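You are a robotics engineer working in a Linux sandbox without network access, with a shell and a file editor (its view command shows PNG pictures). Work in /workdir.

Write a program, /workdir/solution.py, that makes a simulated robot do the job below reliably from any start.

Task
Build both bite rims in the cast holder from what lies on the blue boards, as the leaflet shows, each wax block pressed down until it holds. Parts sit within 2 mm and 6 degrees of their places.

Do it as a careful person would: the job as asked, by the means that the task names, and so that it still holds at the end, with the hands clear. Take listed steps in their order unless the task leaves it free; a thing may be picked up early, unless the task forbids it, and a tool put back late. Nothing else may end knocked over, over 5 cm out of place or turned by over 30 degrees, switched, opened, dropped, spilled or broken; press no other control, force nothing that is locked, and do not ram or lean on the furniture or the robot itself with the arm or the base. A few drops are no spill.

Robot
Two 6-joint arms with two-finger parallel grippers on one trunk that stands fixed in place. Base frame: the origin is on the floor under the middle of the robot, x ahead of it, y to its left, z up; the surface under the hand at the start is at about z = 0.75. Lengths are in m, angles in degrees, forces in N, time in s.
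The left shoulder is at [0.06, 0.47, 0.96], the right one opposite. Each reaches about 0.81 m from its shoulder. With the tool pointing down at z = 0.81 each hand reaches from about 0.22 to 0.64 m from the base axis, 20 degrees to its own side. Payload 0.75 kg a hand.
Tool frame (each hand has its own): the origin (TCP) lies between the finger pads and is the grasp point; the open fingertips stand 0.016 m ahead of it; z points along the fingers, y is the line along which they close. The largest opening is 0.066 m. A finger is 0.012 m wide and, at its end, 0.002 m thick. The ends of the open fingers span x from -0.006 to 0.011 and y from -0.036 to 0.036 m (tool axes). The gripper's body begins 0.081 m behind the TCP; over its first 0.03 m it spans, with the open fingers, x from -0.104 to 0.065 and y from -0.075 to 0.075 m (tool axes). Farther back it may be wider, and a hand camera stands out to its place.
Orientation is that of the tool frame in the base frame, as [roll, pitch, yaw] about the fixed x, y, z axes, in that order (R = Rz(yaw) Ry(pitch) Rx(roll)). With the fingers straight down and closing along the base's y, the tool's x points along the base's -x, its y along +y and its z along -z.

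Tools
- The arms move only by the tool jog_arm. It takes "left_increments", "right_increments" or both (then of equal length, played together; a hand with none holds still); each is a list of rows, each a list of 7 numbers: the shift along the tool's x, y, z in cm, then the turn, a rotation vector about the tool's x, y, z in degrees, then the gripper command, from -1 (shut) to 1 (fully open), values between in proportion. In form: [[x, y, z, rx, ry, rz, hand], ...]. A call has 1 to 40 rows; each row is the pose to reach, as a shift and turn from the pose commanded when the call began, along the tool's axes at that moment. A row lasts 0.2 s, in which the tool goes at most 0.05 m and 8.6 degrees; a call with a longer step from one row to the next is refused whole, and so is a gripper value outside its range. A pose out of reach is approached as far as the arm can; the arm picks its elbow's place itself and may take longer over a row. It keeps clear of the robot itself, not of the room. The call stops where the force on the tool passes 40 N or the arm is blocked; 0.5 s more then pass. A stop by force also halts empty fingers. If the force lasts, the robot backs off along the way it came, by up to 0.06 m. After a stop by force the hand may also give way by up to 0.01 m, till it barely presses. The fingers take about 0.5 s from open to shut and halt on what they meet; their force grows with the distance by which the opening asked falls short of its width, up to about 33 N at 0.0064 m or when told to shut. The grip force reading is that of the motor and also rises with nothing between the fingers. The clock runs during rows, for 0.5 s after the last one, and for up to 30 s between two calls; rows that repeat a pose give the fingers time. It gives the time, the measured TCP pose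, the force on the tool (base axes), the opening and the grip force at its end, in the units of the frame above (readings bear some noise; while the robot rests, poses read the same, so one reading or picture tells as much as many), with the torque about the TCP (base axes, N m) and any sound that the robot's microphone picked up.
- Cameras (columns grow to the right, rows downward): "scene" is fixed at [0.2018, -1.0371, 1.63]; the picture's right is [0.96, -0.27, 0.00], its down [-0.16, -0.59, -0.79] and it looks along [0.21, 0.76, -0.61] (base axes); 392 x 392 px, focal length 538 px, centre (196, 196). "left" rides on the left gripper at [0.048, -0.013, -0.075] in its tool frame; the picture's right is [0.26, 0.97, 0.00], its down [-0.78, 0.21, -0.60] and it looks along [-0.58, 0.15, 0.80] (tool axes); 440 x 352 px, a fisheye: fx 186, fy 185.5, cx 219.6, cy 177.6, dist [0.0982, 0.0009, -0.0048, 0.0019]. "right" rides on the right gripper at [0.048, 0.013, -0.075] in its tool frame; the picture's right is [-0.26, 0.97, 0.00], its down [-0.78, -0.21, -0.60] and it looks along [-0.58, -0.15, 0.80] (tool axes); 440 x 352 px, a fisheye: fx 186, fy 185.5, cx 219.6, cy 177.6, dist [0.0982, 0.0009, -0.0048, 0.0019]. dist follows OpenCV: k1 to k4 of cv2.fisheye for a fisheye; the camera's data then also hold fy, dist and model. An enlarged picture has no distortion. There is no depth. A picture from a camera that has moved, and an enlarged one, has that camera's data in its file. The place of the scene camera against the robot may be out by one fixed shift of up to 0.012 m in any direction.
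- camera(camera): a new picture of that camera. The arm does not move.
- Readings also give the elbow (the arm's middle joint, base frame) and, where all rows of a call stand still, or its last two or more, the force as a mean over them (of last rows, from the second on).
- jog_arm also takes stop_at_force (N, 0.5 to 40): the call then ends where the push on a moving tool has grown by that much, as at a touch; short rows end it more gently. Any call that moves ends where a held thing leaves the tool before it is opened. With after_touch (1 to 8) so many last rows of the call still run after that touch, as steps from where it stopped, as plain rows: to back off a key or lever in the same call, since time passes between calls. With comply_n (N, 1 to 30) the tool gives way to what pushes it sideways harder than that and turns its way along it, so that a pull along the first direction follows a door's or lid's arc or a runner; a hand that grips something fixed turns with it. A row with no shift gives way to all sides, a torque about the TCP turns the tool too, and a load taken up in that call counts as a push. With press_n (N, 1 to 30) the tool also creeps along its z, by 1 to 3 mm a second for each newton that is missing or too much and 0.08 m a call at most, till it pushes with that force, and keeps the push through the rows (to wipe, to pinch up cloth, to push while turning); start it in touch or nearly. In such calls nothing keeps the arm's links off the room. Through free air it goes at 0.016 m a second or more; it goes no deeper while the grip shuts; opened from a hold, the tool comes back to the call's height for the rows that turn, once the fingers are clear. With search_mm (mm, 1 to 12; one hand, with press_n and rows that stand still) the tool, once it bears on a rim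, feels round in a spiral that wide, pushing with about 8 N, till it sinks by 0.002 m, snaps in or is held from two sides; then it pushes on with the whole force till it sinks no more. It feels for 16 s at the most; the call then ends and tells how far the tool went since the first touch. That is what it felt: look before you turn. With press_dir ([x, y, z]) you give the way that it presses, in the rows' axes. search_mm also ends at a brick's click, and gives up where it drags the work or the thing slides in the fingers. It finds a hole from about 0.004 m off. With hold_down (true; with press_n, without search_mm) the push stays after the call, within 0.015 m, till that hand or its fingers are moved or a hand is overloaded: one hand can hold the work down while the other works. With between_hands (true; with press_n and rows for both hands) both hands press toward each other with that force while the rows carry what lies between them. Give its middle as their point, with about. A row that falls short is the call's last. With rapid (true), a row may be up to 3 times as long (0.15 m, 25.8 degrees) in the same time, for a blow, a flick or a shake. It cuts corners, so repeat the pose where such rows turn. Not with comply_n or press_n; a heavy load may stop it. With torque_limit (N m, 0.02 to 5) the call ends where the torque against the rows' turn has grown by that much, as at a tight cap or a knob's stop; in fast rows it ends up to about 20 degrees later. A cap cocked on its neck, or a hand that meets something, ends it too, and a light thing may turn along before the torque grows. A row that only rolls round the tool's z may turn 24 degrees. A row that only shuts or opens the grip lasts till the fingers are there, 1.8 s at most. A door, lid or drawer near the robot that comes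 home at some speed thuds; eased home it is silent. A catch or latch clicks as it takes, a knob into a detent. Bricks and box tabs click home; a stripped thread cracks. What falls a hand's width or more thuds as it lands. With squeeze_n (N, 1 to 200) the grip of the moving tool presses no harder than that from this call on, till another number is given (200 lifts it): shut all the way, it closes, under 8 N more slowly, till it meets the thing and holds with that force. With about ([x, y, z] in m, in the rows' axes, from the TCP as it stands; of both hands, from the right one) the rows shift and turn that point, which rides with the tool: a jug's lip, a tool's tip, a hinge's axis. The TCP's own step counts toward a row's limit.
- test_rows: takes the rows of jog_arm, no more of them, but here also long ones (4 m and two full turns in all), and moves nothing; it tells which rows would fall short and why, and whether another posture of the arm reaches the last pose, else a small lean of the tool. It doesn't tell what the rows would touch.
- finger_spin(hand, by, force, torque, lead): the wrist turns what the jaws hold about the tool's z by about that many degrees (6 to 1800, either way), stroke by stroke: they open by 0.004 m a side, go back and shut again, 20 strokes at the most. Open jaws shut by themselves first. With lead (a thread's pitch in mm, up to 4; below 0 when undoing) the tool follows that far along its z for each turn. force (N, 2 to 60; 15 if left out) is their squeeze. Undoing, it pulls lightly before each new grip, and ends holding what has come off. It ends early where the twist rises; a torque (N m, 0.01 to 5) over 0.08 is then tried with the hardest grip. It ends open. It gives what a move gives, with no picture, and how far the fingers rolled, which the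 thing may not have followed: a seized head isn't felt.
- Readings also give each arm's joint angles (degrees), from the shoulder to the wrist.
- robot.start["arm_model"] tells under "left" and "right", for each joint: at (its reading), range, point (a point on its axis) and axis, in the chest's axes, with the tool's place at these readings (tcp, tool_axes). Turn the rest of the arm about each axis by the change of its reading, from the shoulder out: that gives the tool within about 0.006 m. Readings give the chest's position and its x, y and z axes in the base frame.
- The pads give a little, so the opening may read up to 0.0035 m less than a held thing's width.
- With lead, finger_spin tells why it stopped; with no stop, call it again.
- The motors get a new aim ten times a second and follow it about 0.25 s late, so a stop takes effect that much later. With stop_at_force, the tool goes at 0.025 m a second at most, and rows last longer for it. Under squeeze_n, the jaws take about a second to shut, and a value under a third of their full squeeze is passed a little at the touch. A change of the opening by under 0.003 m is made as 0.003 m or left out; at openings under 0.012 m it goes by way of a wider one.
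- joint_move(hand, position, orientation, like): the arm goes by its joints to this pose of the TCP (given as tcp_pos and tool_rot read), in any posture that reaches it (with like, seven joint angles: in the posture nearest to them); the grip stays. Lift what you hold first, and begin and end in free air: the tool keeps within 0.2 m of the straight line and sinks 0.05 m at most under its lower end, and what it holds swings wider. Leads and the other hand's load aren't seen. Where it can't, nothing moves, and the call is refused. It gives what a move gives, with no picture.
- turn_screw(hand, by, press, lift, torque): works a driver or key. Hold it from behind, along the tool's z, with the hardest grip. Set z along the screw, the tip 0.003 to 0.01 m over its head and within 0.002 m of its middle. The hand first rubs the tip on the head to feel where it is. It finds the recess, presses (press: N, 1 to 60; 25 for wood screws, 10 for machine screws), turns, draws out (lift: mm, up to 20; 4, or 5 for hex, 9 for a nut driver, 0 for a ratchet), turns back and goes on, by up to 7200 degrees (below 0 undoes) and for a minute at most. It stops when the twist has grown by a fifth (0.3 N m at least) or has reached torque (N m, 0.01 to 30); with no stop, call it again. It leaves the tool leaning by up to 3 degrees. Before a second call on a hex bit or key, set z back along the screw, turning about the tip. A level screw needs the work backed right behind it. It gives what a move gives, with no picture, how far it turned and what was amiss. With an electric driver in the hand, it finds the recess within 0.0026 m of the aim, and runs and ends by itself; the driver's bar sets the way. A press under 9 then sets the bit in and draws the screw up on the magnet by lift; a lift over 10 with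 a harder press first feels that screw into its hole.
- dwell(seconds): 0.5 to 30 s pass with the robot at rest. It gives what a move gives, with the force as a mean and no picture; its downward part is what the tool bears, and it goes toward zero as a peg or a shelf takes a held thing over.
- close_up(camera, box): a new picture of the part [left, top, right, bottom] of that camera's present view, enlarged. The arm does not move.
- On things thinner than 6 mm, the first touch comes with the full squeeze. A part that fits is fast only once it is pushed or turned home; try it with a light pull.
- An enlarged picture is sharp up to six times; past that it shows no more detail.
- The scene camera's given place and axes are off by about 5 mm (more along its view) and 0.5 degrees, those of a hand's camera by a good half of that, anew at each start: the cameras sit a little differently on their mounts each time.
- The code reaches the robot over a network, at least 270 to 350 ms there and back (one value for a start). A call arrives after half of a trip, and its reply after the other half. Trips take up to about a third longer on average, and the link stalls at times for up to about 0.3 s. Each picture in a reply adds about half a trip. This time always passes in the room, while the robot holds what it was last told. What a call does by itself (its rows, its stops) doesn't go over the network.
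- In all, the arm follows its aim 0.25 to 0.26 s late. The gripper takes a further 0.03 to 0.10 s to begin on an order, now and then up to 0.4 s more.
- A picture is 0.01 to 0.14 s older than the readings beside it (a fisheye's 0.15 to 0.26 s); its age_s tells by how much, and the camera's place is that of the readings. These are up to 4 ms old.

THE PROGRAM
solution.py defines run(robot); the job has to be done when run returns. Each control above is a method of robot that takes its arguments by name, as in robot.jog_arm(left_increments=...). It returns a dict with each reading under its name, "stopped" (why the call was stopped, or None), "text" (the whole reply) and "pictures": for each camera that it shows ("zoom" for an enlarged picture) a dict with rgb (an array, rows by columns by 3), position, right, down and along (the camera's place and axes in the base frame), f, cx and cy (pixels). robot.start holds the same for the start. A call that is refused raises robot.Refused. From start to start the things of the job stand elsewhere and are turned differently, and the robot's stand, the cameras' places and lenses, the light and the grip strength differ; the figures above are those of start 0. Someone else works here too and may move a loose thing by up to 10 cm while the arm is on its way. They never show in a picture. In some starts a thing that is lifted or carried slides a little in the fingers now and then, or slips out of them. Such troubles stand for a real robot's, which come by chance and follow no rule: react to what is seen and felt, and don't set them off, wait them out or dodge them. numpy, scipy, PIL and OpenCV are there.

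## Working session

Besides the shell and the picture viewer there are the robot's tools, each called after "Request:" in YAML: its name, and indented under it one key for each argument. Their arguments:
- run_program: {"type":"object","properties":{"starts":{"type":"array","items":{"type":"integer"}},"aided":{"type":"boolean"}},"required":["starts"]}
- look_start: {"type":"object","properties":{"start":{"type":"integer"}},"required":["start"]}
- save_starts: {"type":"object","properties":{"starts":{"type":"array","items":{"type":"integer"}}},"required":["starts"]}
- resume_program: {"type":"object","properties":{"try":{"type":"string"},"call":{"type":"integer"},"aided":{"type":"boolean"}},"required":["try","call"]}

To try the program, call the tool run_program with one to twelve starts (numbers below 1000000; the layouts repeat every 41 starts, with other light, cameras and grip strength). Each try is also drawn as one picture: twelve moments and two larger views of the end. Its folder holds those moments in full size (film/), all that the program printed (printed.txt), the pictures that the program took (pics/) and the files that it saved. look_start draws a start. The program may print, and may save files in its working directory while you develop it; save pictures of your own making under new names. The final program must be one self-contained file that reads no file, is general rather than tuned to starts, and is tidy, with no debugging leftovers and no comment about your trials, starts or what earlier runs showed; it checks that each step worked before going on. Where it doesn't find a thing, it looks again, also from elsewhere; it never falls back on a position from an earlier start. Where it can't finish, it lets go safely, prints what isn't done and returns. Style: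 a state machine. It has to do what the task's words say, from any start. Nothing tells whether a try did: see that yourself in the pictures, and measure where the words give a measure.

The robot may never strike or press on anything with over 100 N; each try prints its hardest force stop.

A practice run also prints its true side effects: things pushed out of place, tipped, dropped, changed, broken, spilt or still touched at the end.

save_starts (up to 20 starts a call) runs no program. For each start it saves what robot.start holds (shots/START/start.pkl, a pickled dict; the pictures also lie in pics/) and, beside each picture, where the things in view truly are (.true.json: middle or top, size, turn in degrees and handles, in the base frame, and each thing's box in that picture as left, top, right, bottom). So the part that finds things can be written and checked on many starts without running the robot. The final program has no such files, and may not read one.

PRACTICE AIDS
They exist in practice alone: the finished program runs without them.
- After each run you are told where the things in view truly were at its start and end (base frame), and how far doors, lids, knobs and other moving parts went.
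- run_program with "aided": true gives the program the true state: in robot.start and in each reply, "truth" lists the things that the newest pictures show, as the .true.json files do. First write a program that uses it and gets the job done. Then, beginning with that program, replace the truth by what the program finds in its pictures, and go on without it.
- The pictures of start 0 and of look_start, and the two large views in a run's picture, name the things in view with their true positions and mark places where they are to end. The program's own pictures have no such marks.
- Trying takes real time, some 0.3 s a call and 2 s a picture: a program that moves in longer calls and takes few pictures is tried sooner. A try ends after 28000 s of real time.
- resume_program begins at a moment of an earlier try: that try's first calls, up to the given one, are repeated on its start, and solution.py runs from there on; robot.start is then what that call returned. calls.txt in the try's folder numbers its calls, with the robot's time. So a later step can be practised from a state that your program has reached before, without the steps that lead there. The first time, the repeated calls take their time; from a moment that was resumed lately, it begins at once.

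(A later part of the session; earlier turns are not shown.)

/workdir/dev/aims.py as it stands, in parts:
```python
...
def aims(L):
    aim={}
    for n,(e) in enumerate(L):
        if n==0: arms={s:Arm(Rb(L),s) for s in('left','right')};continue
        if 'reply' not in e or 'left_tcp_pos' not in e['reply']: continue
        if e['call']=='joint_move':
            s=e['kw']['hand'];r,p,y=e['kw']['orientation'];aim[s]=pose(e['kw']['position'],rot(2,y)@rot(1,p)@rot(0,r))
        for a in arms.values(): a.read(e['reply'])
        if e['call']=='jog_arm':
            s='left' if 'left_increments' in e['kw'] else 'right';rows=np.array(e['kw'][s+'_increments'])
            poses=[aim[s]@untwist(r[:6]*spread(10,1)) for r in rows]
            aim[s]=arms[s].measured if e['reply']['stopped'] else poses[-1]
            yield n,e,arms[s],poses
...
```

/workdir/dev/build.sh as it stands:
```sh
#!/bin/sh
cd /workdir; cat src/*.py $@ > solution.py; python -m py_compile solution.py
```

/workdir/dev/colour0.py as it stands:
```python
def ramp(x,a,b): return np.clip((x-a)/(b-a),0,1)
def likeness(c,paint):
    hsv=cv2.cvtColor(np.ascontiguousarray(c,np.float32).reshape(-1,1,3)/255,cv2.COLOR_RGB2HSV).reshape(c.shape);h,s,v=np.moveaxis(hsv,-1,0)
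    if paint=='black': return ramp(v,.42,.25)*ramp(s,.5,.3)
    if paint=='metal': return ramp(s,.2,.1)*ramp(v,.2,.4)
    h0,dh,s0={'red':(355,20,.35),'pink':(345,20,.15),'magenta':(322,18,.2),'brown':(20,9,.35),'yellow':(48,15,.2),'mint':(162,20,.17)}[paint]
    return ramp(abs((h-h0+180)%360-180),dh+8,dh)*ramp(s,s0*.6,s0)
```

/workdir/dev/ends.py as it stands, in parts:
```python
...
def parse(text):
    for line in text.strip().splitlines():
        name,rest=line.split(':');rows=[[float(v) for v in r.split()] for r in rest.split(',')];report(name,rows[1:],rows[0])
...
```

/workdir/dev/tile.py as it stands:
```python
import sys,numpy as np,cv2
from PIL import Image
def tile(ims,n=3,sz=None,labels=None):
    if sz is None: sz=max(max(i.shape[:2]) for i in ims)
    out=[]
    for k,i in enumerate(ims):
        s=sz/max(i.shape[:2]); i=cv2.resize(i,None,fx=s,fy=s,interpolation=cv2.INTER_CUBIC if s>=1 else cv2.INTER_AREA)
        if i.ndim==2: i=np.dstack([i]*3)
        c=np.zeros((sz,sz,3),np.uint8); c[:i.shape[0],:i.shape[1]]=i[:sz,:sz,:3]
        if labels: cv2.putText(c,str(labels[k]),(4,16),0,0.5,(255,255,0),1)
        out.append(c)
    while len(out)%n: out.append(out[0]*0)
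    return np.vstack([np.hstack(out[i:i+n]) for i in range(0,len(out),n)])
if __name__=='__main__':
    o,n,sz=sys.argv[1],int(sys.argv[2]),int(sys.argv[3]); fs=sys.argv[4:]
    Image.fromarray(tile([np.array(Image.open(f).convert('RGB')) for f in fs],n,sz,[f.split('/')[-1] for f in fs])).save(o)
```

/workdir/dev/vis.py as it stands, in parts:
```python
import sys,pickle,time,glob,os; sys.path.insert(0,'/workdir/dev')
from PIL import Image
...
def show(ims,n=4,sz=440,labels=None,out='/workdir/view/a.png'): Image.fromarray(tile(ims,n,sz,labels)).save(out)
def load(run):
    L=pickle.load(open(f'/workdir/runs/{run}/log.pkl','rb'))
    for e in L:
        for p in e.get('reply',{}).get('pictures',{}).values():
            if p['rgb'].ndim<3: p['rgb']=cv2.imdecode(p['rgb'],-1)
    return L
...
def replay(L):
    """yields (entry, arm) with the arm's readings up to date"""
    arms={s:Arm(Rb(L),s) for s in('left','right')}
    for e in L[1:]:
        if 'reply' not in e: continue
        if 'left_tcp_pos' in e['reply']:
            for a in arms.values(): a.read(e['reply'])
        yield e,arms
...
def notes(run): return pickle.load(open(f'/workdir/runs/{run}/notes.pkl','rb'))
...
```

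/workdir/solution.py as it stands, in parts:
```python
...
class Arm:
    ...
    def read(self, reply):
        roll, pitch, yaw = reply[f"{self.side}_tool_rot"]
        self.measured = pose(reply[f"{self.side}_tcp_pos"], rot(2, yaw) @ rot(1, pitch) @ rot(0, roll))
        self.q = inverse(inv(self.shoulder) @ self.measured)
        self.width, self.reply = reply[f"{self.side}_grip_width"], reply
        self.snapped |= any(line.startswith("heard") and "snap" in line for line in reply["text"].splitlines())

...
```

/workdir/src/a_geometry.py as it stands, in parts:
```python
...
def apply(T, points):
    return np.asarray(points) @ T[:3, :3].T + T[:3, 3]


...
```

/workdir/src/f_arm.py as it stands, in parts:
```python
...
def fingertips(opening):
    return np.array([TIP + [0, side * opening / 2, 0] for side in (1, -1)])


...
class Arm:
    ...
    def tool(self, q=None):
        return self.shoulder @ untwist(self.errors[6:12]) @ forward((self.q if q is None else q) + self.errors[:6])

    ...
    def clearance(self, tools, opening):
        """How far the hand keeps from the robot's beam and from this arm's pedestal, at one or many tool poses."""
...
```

View /workdir/view/a.png

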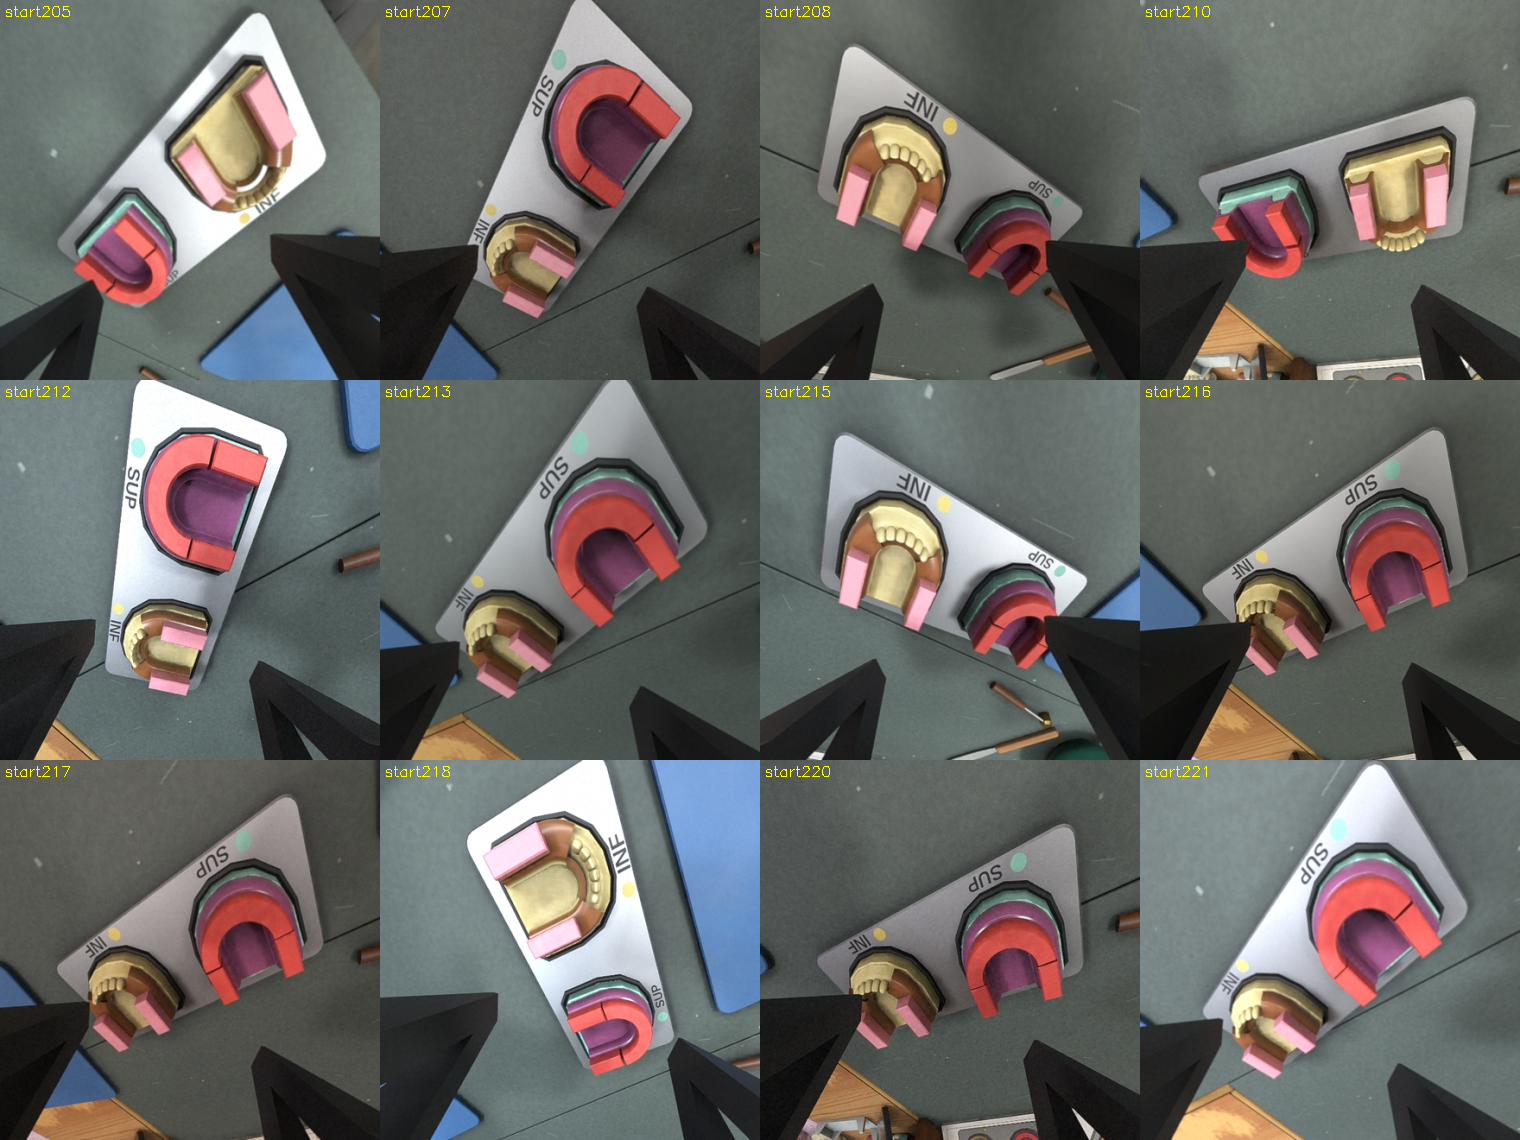

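```bash
cd /workdir; cp solution.py dev/final_v7.py; sh dev/build.sh dev/hook.py
```

```text
(no output)
```

Request:
run_program:
  starts: [212,205]
  aided: true

```text
start 212: the program ran to its end; ended at 1013 s after 460 calls; force stops 1, the hardest at 41 N; side effects: none; picture: runs/030_start212/film.png
truly, at the start (base frame, m): twin cast holder middle [0.418, 0.129, 0.758], turned -43.0 degrees; mint upper jaw cast middle [0.305, 0.455, 0.769], turned -49.0 degrees; upper baseplate middle [0.248, 0.143, 0.755], turned -180.0 degrees; yellow lower jaw cast middle [0.276, 0.226, 0.771], turned -175.0 degrees; lower baseplate middle [0.455, -0.184, 0.755], turned 93.0 degrees; curved wax block middle [0.213, 0.374, 0.762], turned 80.0 degrees; straight red wax block middle [0.389, 0.505, 0.756], turned 101.0 degrees; straight red wax block middle [0.209, 0.263, 0.756], turned 151.0 degrees; straight pink wax block middle [0.389, -0.145, 0.764], turned 164.0 degrees; straight pink wax block middle [0.232, 0.053, 0.756], turned -50.0 degrees; right bite rim board middle [0.304, -0.112, 0.754], turned -90.0 degrees; black phone middle [0.663, -0.08, 0.829], turned -46.0 degrees; left bite rim board middle [0.315, 0.35, 0.754], turned -90.0 degrees; brass flame snuffer middle [0.477, 0.292, 0.756], turned -100.0 degrees; white plastic dish middle [0.655, -0.214, 1.067], turned -90.0 degrees; green mixing bowl middle [0.53, 0.46, 0.788], turned -90.0 degrees
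truly, at the end (base frame, m): twin cast holder middle [0.418, 0.129, 0.758], turned -43.0 degrees; mint upper jaw cast middle [0.385, 0.161, 0.773], turned -44.0 degrees; upper baseplate middle [0.383, 0.16, 0.782], turned -44.0 degrees; yellow lower jaw cast middle [0.45, 0.099, 0.778], turned -43.0 degrees; lower baseplate middle [0.452, 0.101, 0.782], turned -43.0 degrees; curved wax block middle [0.376, 0.152, 0.793], turned -43.0 degrees; straight red wax block middle [0.38, 0.184, 0.793], turned -43.0 degrees; straight red wax block middle [0.408, 0.157, 0.793], turned 137.0 degrees; straight pink wax block middle [0.472, 0.094, 0.793], turned -43.0 degrees; straight pink wax block middle [0.444, 0.121, 0.793], turned 136.0 degrees; left bite rim board middle [0.321, 0.35, 0.754], turned -91.0 degrees; green mixing bowl middle [0.53, 0.46, 0.788], turned -90.0 degrees; kitchen scale tare button middle [0.494, 0.575, 0.769], slid to -0.0 (shut 0.0, open 0.002); cream note middle [0.635, -0.428, 1.012], turned -90.0 degrees; steel wax spatula middle [0.527, -0.576, 0.754], turned 94.0 degrees; brass flame snuffer middle [0.477, 0.292, 0.756], turned -100.0 degrees
truly, parts that move: kitchen scale tare button slides from 0 (shut) to 2 (open) mm: -0 at the start, -0 to -0 on the way, -0 at the end; tooth case lid turns from 0 (shut) to 150 (open) degrees: -0 at the start, -0 to -0 on the way, -0 at the end; articulator upper arm turns from 0 (shut) to 115 (open) degrees: -0 at the start, -0 to -0 on the way, -0 at the end
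Setback in grasp: the left arm was stopped: stopped in row 3 (left hand): the force on the tool passed its limit at 41 N (the readings are from after the stop); the commanded pose is now the measured one
Both bite rims are built.
calls 461 cpu 140

start 205: the program ran to its end; ended at 850 s after 390 calls; force stops 0; side effects: none; picture: runs/030_start205/film.png
truly, at the start (base frame, m): twin cast holder middle [0.395, -0.041, 0.758], turned 169.0 degrees; mint upper jaw cast middle [0.518, 0.297, 0.766], turned 4.0 degrees; upper baseplate middle [0.404, 0.167, 0.763], turned 33.0 degrees; yellow lower jaw cast middle [0.458, -0.357, 0.774], turned 17.0 degrees; lower baseplate middle [0.329, -0.312, 0.763], turned -84.0 degrees; curved wax block middle [0.545, -0.027, 0.756], turned -147.0 degrees; straight red wax block middle [0.513, 0.185, 0.764], turned -16.0 degrees; straight red wax block middle [0.516, -0.102, 0.756], turned -15.0 degrees; straight pink wax block middle [0.648, -0.227, 0.756], turned -6.0 degrees; straight pink wax block middle [0.382, -0.33, 0.764], turned 44.0 degrees; left bite rim board middle [0.421, 0.174, 0.754], turned -86.0 degrees; right bite rim board middle [0.412, -0.271, 0.754], turned -93.0 degrees; brass flame snuffer middle [0.577, 0.092, 0.756], turned -100.0 degrees; green mixing bowl middle [0.63, 0.26, 0.788], turned -90.0 degrees; plaster mixing spatula middle [0.683, 0.141, 0.755], turned -28.0 degrees; yellow note middle [0.742, -0.432, 1.027], turned -90.0 degrees
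truly, at the end (base frame, m): twin cast holder middle [0.395, -0.041, 0.758], turned 169.0 degrees; mint upper jaw cast middle [0.439, -0.05, 0.773], turned 168.0 degrees; upper baseplate middle [0.44, -0.049, 0.782], turned 167.0 degrees; yellow lower jaw cast middle [0.351, -0.033, 0.778], turned 169.0 degrees; lower baseplate middle [0.35, -0.036, 0.782], turned 168.0 degrees; curved wax block middle [0.442, -0.038, 0.793], turned 169.0 degrees; straight red wax block middle [0.417, -0.059, 0.793], turned 168.0 degrees; straight red wax block middle [0.455, -0.068, 0.793], turned -14.0 degrees; straight pink wax block middle [0.367, -0.048, 0.793], turned -13.0 degrees; straight pink wax block middle [0.329, -0.04, 0.793], turned -11.0 degrees; right bite rim board middle [0.412, -0.271, 0.754], turned -93.0 degrees; kitchen scale tare button middle [0.594, 0.375, 0.769], slid to -0.0 (shut 0.0, open 0.002); left bite rim board middle [0.421, 0.174, 0.754], turned -86.0 degrees; mint cast with wax rim middle [0.632, -0.638, 0.766], turned -88.0 degrees; green mixing bowl middle [0.631, 0.26, 0.788], turned -90.0 degrees; yellow note middle [0.742, -0.432, 1.027], turned -90.0 degrees
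truly, parts that move: kitchen scale tare button slides from 0 (shut) to 2 (open) mm: -0 at the start, -0 to -0 on the way, -0 at the end; tooth case lid turns from 0 (shut) to 150 (open) degrees: -0 at the start, -0 to -0 on the way, -0 at the end; top bench drawer unit drawer slides from 0 (shut) to 495 (open) mm: 0 at the start, 0 to 0 on the way, 0 at the end; articulator upper arm turns from 0 (shut) to 115 (open) degrees: -0 at the start, -0 to -0 on the way, -0 at the end
Setback in approach: the upper baseplate is not where it was expected
Both bite rims are built.
calls 391 cpu 106
```

```bash
cd /workdir; cp dev/final_v7.py solution.py; grep -n -B12 -A8 "force on the tool passed" runs/030_start212/trace.txt | cut -c1-220 | head -60; grep -n "found\|XX" runs/030_start205/trace.txt | cut -c1-220
```

```text
30- 144  285     obs *80 80 80 80 s [83]  err[-0.3  1.6  0.6] yaw  0.2 tilt 0.7/0.0 held [ 0.8 -0.1 -0.9  0.3 -0.2 -0.4]
31- 146  296     obs *79 80 s [84, 0, 72]  err[ 0.2  1.7  0.7] yaw  0.3 tilt 0.8/0.0 miss [-1.0 -0.2 39.7 -0.7  0.4  0.4] H err[-0.1  1.3 -0.3] 
32- 148  299     obs *81 81 s [84, 0, 76]  err[-0.1  1.0  1.0] yaw  0.5 tilt 0.4/0.0 miss [-0.0 -0.3  7.8 -0.4  0.1 -0.3] H err[-0.1  1.2  0.0] 
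33- 151  305     press 1 [-3.44, 2.29, 9.61]
34- 152  307     grip 64.0 -> 64.5
35- 154  309     obs *80 81 81 s [85, 63, 76]  err[ 0.3  1.1  1.0] yaw  0.5 tilt 0.1/0.0 miss [-0.6  0.3  0.6  0.0 -0.1 -0.4] H err[ 0.3  1.5  0.1] 
36- 154  309 done release upper baseplate [ 384.3  161.1  782.3]
37- 154  309   hold curved block left w 10 lean -22 q [ -8.1  10.7 151.4 -40.6  36.7   1.5] cost 5.0+5.4
38- 156  319     obs 44 *64 s [71] A err[-0.7  2.0 -3.8] yaw -0.1 tilt 18.7/21.0
39- 156  319   hold curved block left w 10 lean -23 q [-15.3  13.9 146.2 -28.0  40.6  -1.4] cost 3.5+12.0
40- 158  326     obs 52 *66 s [72] A err[-0.4  2.0 -3.4] yaw -0.1 tilt 18.5/21.0
41- 160  334     obs 55 *69 s [73] A err[-0.8  2.3 -2.6] yaw  0.1 tilt 18.5/21.0
42: 162  338    !! stopped in row 3 (left hand): the force on the tool passed its limit at 41 N (the readings are from after the stop); the commanded pose is now the measured one
43: 162  338   XX settle the left arm was stopped: stopped in row 3 (left hand): the force on the tool passed its limit at 41 N (the readings are from after the stop); the commanded pose is now the measured one
44- 164  342 done recover curved block [ 212.2  376.3  759.4]
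45- 164  342   hold curved block left w 10 lean -15 q [-19.9   8.8 150.9 -27.0  32.2  -7.2] cost 6.0+11.0
46- 166  348     obs 42 *68 s [73] A err[-0.4  1.4 -0.8] yaw  0.2 tilt 21.3/22.0
47- 166  348   hold curved block left w 10 lean -21 q [-35.4  14.9 142.3  10.1  46.1 -13.2] cost 7.1+12.0
48- 168  357     obs 54 *74 s [79] A err[-0.7  1.2 -1.3] yaw  0.1 tilt 19.3/22.0
49- 170  365     obs 46 *68 s [72] A err[-0.4  1.0 -0.6] yaw -0.1 tilt 21.1/22.0
50- 178  380     settle 7 calls [ 0.4 -0.5  2.8  0.6 -0.2 -1.0]
51- 179  382     grip 0.0 -> 9.9
2: 105  202   found mint cast err[-0.6 -0.4  1.0] yaw -0.1 tilt 7.2/8.0 0.36@517,296
3: 105  202   found upper baseplate err[ 0.7  1.2 -3.6] yaw -0.6 tilt 3.2/0.0 0.76@404,168 0.56@405,167 0.50@405,167 0.59@404,167
4: 105  202   found curved block err[ 0.3  0.6  0.7] yaw  0.3 tilt 0.5/0.0 0.63@544,-28 0.68@542,-28 0.75@545,-26 0.72@544,-25
5: 105  202   found first red block err[-1.6  2.8  1.7] yaw  0.1 tilt 7.9/0.0 0.61@515,-103 0.59@515,-102 0.58@513,-102 0.59@513,-103 0.61@515,184 0.54@512,185 0.69@514,-99 0.63@512,185 0.59@513,184
6: 105  202   found second red block err[-0.1  0.7  0.5] yaw -0.6 tilt 0.7/0.0 0.61@515,-103 0.59@515,-102 0.58@513,-102 0.59@513,-103 0.61@515,184 0.54@512,185 0.69@514,-99 0.63@512,185 0.59@513,184
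7: 105  202   found yellow cast err[ 0.9 -0.7  1.1] yaw  0.5 tilt 0.4/0.0 0.59@458,-357
8: 105  202   found lower baseplate err[ 3.2 -2.3 -5.9] yaw -0.8 tilt 4.6/0.0 0.46@332,-314 0.46@332,-314 0.46@332,-314 0.46@332,-314
9: 105  202   found first pink block err[-3.3 -1.4  2.5] yaw -0.0 tilt 0.8/0.0 0.47@382,-331 0.65@644,-228
10: 105  202   found second pink block err[ 0.4 -1.8 -0.9] yaw  0.3 tilt 0.2/0.0 0.47@382,-331 0.65@644,-228
42: 155  317   XX observe the upper baseplate is not where it was expected
```

```bash
cd /workdir/dev; cat > /tmp/f.py <<'E'
import sys; sys.path.insert(0,'/workdir/dev')
from vis import *
L=load('030_start212');N=pickle.load(open('/workdir/runs/030_start212/notes.pkl','rb'))
err=[n for n in N if n['side']=='left'][0]['errors']
for i,(e,arms) in enumerate(replay(L),1):
    if 157<=i<=182 and e['call']=='jog_arm':
        a=arms['left'];a.errors=err;r=e['reply'];T=a.tool()
        b=[t for t in r['truth'] if 'left bite' in t['name']]
        print(i,len(e['kw']['left_increments']),'F',r['left_contact_force'],r.get('left_mean force'),'M',r['left_moment'],'tips',(apply(T,fingertips(a.width))*1e3).round().tolist(),'q',a.q.round(),'clr %.0f'%(1e3*a.clearance(T,a.width)),b and b[0]['centre'],'w',a.width)
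print(L[162]['reply']['text'][:1500]);print(np.round(L[162]['kw']['left_increments'],2));print(np.round(L[161]['kw']['left_increments'],2))
ims=[L[i]['reply']['pictures']['zoom']['rgb'] for i in (156,158,160,166,168,170)]
show(ims,3,400)
E
OMP_NUM_THREADS=1 python /tmp/f.py
```

```text
157 12 F [-0.2, -0.8, -6.8] None M [0.06, -0.34, 0.03] tips [[202.0, 371.0, 804.0], [209.0, 348.0, 807.0]] q [-15.   3. 145. -23.  52.  -9.] clr 15 [0.315, 0.35, 0.754] w 0.0245
159 14 F [2.1, 0.0, -6.8] None M [-0.03, 0.11, 0.01] tips [[203.0, 371.0, 773.0], [210.0, 348.0, 776.0]] q [-15.  10. 146. -25.  45.  -5.] clr 16 [0.315, 0.35, 0.754] w 0.0245
161 9 F [-3.9, 3.6, 23.8] None M [0.35, 0.04, 0.13] tips [[203.0, 371.0, 761.0], [211.0, 348.0, 764.0]] q [-15.  13. 146. -27.  42.  -4.] clr 15 [0.315, 0.35, 0.754] w 0.0248
162 4 F [0.2, 0.0, 6.6] None M [0.22, -0.32, 0.11] tips [[202.0, 371.0, 761.0], [211.0, 348.0, 764.0]] q [-15.  13. 146. -27.  42.  -4.] clr 15 [0.315, 0.35, 0.754] w 0.0245
163 9 F [-4.7, 1.5, 1.0] None M [0.01, -0.27, 0.06] tips [[205.0, 370.0, 823.0], [213.0, 348.0, 826.0]] q [-15.  -1. 144. -21.  56. -13.] clr 20 [0.315, 0.35, 0.754] w 0.0245
165 11 F [1.9, -0.8, -5.9] None M [0.0, 0.07, 0.01] tips [[202.0, 372.0, 806.0], [210.0, 349.0, 809.0]] q [-20.  -3. 149. -19.  45. -17.] clr 13 [0.315, 0.35, 0.754] w 0.0245
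167 21 F [1.9, -1.9, -4.6] None M [0.0, -0.05, -0.03] tips [[212.0, 406.0, 809.0], [201.0, 384.0, 805.0]] q [-35.   5. 141.   9.  58. -11.] clr 12 [0.315, 0.35, 0.754] w 0.0245
169 15 F [2.5, -1.5, -6.1] None M [0.08, 0.05, -0.06] tips [[211.0, 405.0, 777.0], [200.0, 383.0, 773.0]] q [-35.  13. 140.   9.  53. -12.] clr 9 [0.315, 0.35, 0.754] w 0.0245
171 10 F [2.4, -2.7, 15.2] None M [0.01, 0.27, -0.04] tips [[212.0, 403.0, 763.0], [201.0, 383.0, 760.0]] q [-36.  15. 142.  10.  48. -12.] clr 9 [0.315, 0.35, 0.754] w 0.0239
172 4 F [-4.1, 2.5, 17.8] None M [-0.56, -0.16, -0.05] tips [[212.0, 403.0, 764.0], [201.0, 383.0, 760.0]] q [-36.  15. 141.  10.  48. -12.] clr 9 [0.315, 0.35, 0.754] w 0.0239
173 4 F [-1.0, -0.1, 17.2] None M [-0.45, 0.01, 0.02] tips [[212.0, 403.0, 764.0], [201.0, 383.0, 760.0]] q [-36.  15. 141.  10.  48. -13.] clr 8 [0.315, 0.35, 0.754] w 0.0239
174 4 F [-5.9, 2.0, 17.1] None M [-0.54, -0.22, -0.12] tips [[212.0, 403.0, 763.0], [201.0, 383.0, 759.0]] q [-36.  15. 142.  10.  48. -13.] clr 8 [0.315, 0.35, 0.754] w 0.0239
175 4 F [-3.8, 1.8, 17.8] None M [-0.54, -0.19, -0.14] tips [[212.0, 403.0, 764.0], [201.0, 383.0, 760.0]] q [-36.  15. 141.  10.  48. -13.] clr 8 [0.315, 0.35, 0.754] w 0.0239
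176 4 F [-1.4, 0.0, 12.3] None M [-0.36, -0.12, -0.13] tips [[212.0, 403.0, 763.0], [201.0, 382.0, 759.0]] q [-36.  15. 142.  10.  48. -13.] clr 8 [0.315, 0.35, 0.754] w 0.0239
177 4 F [-0.6, -1.3, 11.3] None M [-0.17, 0.05, -0.14] tips [[212.0, 403.0, 764.0], [201.0, 382.0, 759.0]] q [-36.  15. 142.  11.  48. -13.] clr 8 [0.316, 0.35, 0.754] w 0.0239
178 4 F [-6.8, 3.5, 17.9] None M [-0.49, -0.22, -0.16] tips [[212.0, 403.0, 763.0], [201.0, 383.0, 759.0]] q [-37.  15. 142.  11.  47. -14.] clr 8 [0.316, 0.35, 0.754] w 0.0239
179 4 F [-3.4, 0.5, 10.7] [-4.05, 0.9, 11.6] M [0.19, 0.19, -0.1] tips [[209.0, 397.0, 762.0], [204.0, 388.0, 760.0]] q [-36.  15. 142.  11.  47. -14.] clr 11 [0.32, 0.35, 0.754] w 0.0099
180 7 F [-4.1, 3.3, 2.0] None M [-0.21, -0.12, 0.04] tips [[210.0, 396.0, 793.0], [206.0, 387.0, 791.0]] q [-36.   8. 141.  10.  54. -13.] clr 13 [0.32, 0.35, 0.754] w 0.0096
182 18 F [2.9, -1.0, -8.0] None M [-0.22, -0.29, 0.04] tips [[317.0, 392.0, 778.0], [312.0, 384.0, 778.0]] q [-23.  34. 106.   8.  80.  12.] clr 127 [0.32, 0.35, 0.754] w 0.0096
clock: 338.6
left_tcp_pos: [0.2135, 0.3652, 0.7782]
left_tool_rot: [-171.5, -23.7, -168.8]
left_contact_force: [0.2, 0.0, 6.6]
left_moment: [0.22, -0.32, 0.11]
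left_grip_width: 0.0245
left_gripper_force: 0.1
left_joint angles: [15.0, 13.0, 0.0, 145.8, 27.3, 42.4, 4.2]
left_elbow: [0.181, 0.438, 1.2389]
right_tcp_pos: [0.3044, -0.4722, 0.9993]
right_tool_rot: [179.7, 1.9, -178.1]
right_contact_force: [-0.6, 0.0, -0.6]
right_moment: [0.01, 0.03, 0.01]
right_grip_width: 0.066
right_gripper_force: 0.1
right_joint angles: [-0.9, -21.7, 0.0, 123.6, 0.4, 76.2, -2.9]
right_elbow: [0.0038, -0.4691, 1.2611]
left joints allow a turn about the tool's z of: [180.0, -120.0]
chest position: [-0.0002, 0.0001, 0.96]
chest axes: [[1.0, 0.0, 0.0001], [0.0, 1.0, 0.0001], [-0.0001, -0.0001, 1.0]]
stops so far: 1, the hardest at 41 N
stopped in row 3 (left hand): the force on the tool passed its limit at 41 N (the readings are from after the stop); the commanded pose is now the measured one
[[ 0.33  0.31  0.47  0.14  1.34 -0.37 -0.25]
 [ 0.33  0.31  0.47  0.14  1.34 -0.37 -0.25]
 [ 0.33  0.31  0.47  0.14  1.34 -0.37 -0.25]
 [-0.    0.02  0.    0.52  0.36  0.05 -0.25]]
[[ 0.15  0.33  0.86 -0.66  1.53 -0.46 -0.25]
 [ 0.06  0.36  1.11 -0.68  1.41 -0.5  -0.25]
 [-0.02  0.4   1.35 -0.71  1.28 -0.54 -0.25]
 [-0.11  0.44  1.59 -0.73  1.16 -0.59 -0.25]
 [-0.19  0.48  1.83 -0.75  1.03 -0.63 -0.25]
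 [-0.28  0.51  2.08 -0.77  0.91 -0.67 -0.25]
 [-0.28  0.51  2.08 -0.77  0.91 -0.67 -0.25]
 [-0.28  0.51  2.08 -0.77  0.91 -0.67 -0.25]
 [-0.63  0.25  1.6  -0.34 -0.09 -0.37 -0.25]]
```

View /workdir/view/a.png

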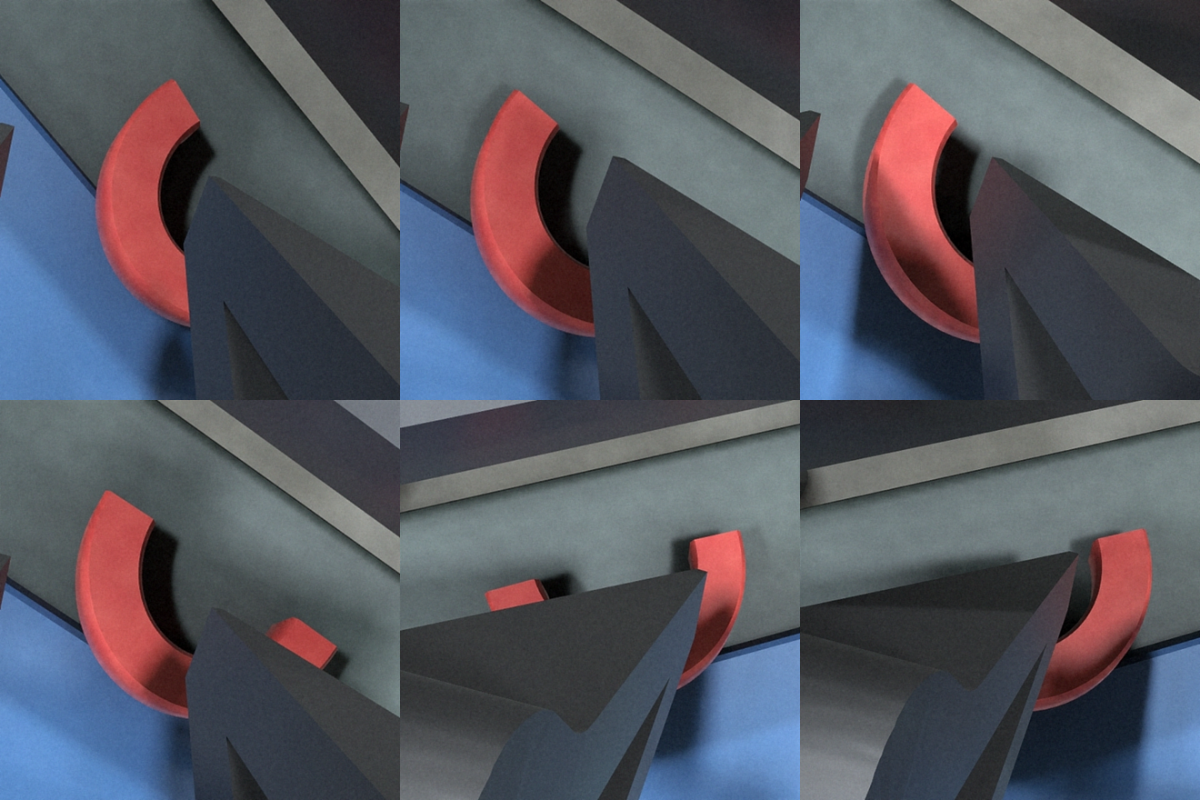

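```bash
cd /workdir; md5sum solution.py dev/final_v7.py; wc -l solution.py; python -c "import ast;ast.parse(open('solution.py').read());print('parses')"; grep -n -i -E "open\(|imwrite|pickle|truth|\.save|start ?[0-9]+|debug|TODO" solution.py | head -20
```

```text
4b149f82e6482f104ec7be963e2b9415  solution.py
4b149f82e6482f104ec7be963e2b9415  dev/final_v7.py
1990 solution.py
parses
```

```bash
cd /workdir; grep -n -i -E "trial|tried|earlier run|practice|aided|layout|seed|hack|fixme|xxx" solution.py | head; echo ---; sed -n 1,60p solution.py; echo ...; tail -90 solution.py
```

```text
---
"""Builds both bite rims in the cast holder: for each a cast, a baseplate on it, and wax blocks pressed onto that.

The hand cameras find the things by fitting their shapes to edges, and views of the holder calibrate the soft arms.
`Job` is the state machine:

    prepare -> calibrate -> survey -> choose
    choose -> approach -> grasp -> carry -> align -> lower (or touch -> press) -> release -> choose
    choose -> adjust -> review -> choose        where a pocket is hard to reach
    carry -> set_down -> choose                 where a part needs another hold
    any setback -> recover -> carry, search, survey or choose
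    choose -> review -> finish                  when all is built
"""
import collections
import contextlib
import functools
import itertools
import math
from dataclasses import dataclass, field

import cv2
import numpy as np
from scipy.optimize import least_squares

# ------------------------------------------------------------------ geometry

MM = 1e-3
UP = np.array([0.0, 0.0, 1.0])


def rot(axis, degrees):
    """Rotation about x (0), y (1) or z (2)."""
    c, s = math.cos(math.radians(degrees)), math.sin(math.radians(degrees))
    return np.array(([[1, 0, 0], [0, c, -s], [0, s, c]],
                     [[c, 0, s], [0, 1, 0], [-s, 0, c]],
                     [[c, -s, 0], [s, c, 0], [0, 0, 1]])[axis], float)


def pose(position=(0, 0, 0), rotation=None):
    T = np.eye(4)
    T[:3, 3] = position
    if rotation is not None:
        T[:3, :3] = rotation
    return T


def inv(T):
    return pose(-T[:3, :3].T @ T[:3, 3], T[:3, :3].T)


def apply(T, points):
    return np.asarray(points) @ T[:3, :3].T + T[:3, 3]


def apply_all(poses, points):
    return np.swapaxes(poses[..., :3, :3] @ np.transpose(points) + poses[..., :3, 3:], -1, -2)


def twist(T):
    """Shift and rotation vector (radians) of a pose."""
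    return np.r_[T[:3, 3], cv2.Rodrigues(np.ascontiguousarray(T[:3, :3]))[0].ravel()]
...
                self.look_at_held(FINE, at_holder=True)
                across, _, angle = bench.miss(part)
                if across < (0.6 if last else 1) + 0.15 * attempt and angle < 2 + 0.3 * attempt:
                    break
            else:
                raise Setback(f"the {part.name} cannot be brought over its place")
        return self.touch if part.wax else self.lower

    def lower(self):
        arm, part = self.arm, self.part
        self.bring(self.bench.place_of(part), 0)
        arm.press(apply(self.held, part.shape.middle), [4])
        self.feel()
        if self.bench.miss(part)[1] > 2.5:
            raise Setback(f"the {part.name} does not go down")
        return self.release

    def touch(self):
        """Sets the block on its place and takes a last look. If it strays on the way down, aims off by as much."""
        part, bench, aside = self.part, self.bench, np.zeros(3)
        for attempt in range(5):
            self.bring(shifted(bench.place_of(part), aside), 0.5)
            self.look_at_held(FINE, at_holder=True)
            across, _, angle = bench.miss(part)
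            if self.arm.snapped or across < 1.1 + 0.15 * attempt and angle < 2.5 + 0.3 * attempt:
                return self.press
            aside[:2] += 0.5 * (apply(bench.place_of(part), part.shape.middle) - part.middle())[:2]
            self.bring(bench.place_of(part), part.hovers[-1], 0.7)
        raise Setback(f"the {part.name} strays from its place")

    def press(self):
        """Presses the block until it snaps on. One that will not may be upside down."""
        arm, part = self.arm, self.part
        arm.press(apply(self.held, part.shape.middle), [6, 10, 14, 19, 24, 29])
        if arm.snapped:
            return self.release
        self.restage, part.suspicion = True, part.suspicion + 1
        if part.suspicion > 1:
            self.held, part.suspicion = part.shape.rolled(self.held, 180), 0
        raise Setback(f"the {part.name} does not take hold")

    def release(self):
        """Lets go and sees how the part sits."""
        part, bench = self.part, self.bench
        self.let_go()
        bench.observe(self.arm, part, bench.seated(part), FINE, True)
        if not bench.in_place(part, 1.6 if part.wax else 1):
            raise Setback(f"the {part.name} is not in its place")
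        bench.fix(part)
        return self.choose

    # -- states: setbacks and the end

    def recover(self):
        """Gets the hand clear, and takes the job up again from what there is to see."""
        arm, part = self.arm, self.part
        self.upset |= isinstance(self.trouble, Upset) or arm.snapped
        self.feel()
        if arm.snapped and part.offset is None:
            self.bench.fix(part)
        elif self.grip:
            part.mishaps[arm, self.grip] += not isinstance(self.trouble, Lost)
        holding = self.held is not None and not arm.snapped and arm.width > self.grip.width - 5 * MM
        lost = isinstance(self.trouble, Lost) or self.held is not None
        if not holding:
            if self.held is not None:
                part.fell, part.suspicion = True, 1
            self.held = None
            if arm.opening == 0:
                arm.grip(self.grip.width + 9 * MM)
        arm.slide(shifted(arm.tool(), np.clip(CRUISE - apply(arm.tool(), TIP)[2], 0.01, 0.06) * UP))
        arm.sync()
        if holding:
            self.feel()
            self.restage |= self.upset or self.weary() or self.setbacks[part] % 2 == 0
            return self.carry
        if self.weary():
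            return self.finish
        if self.bench.holder.T is None:
            return self.calibrate
        if part and part.offset is None and (lost or part.T is None):
            return self.survey if part.T is None else self.search
        return self.choose

    def finish(self):
        self.arm.park()


def run(robot):
    Job(robot).run()
```

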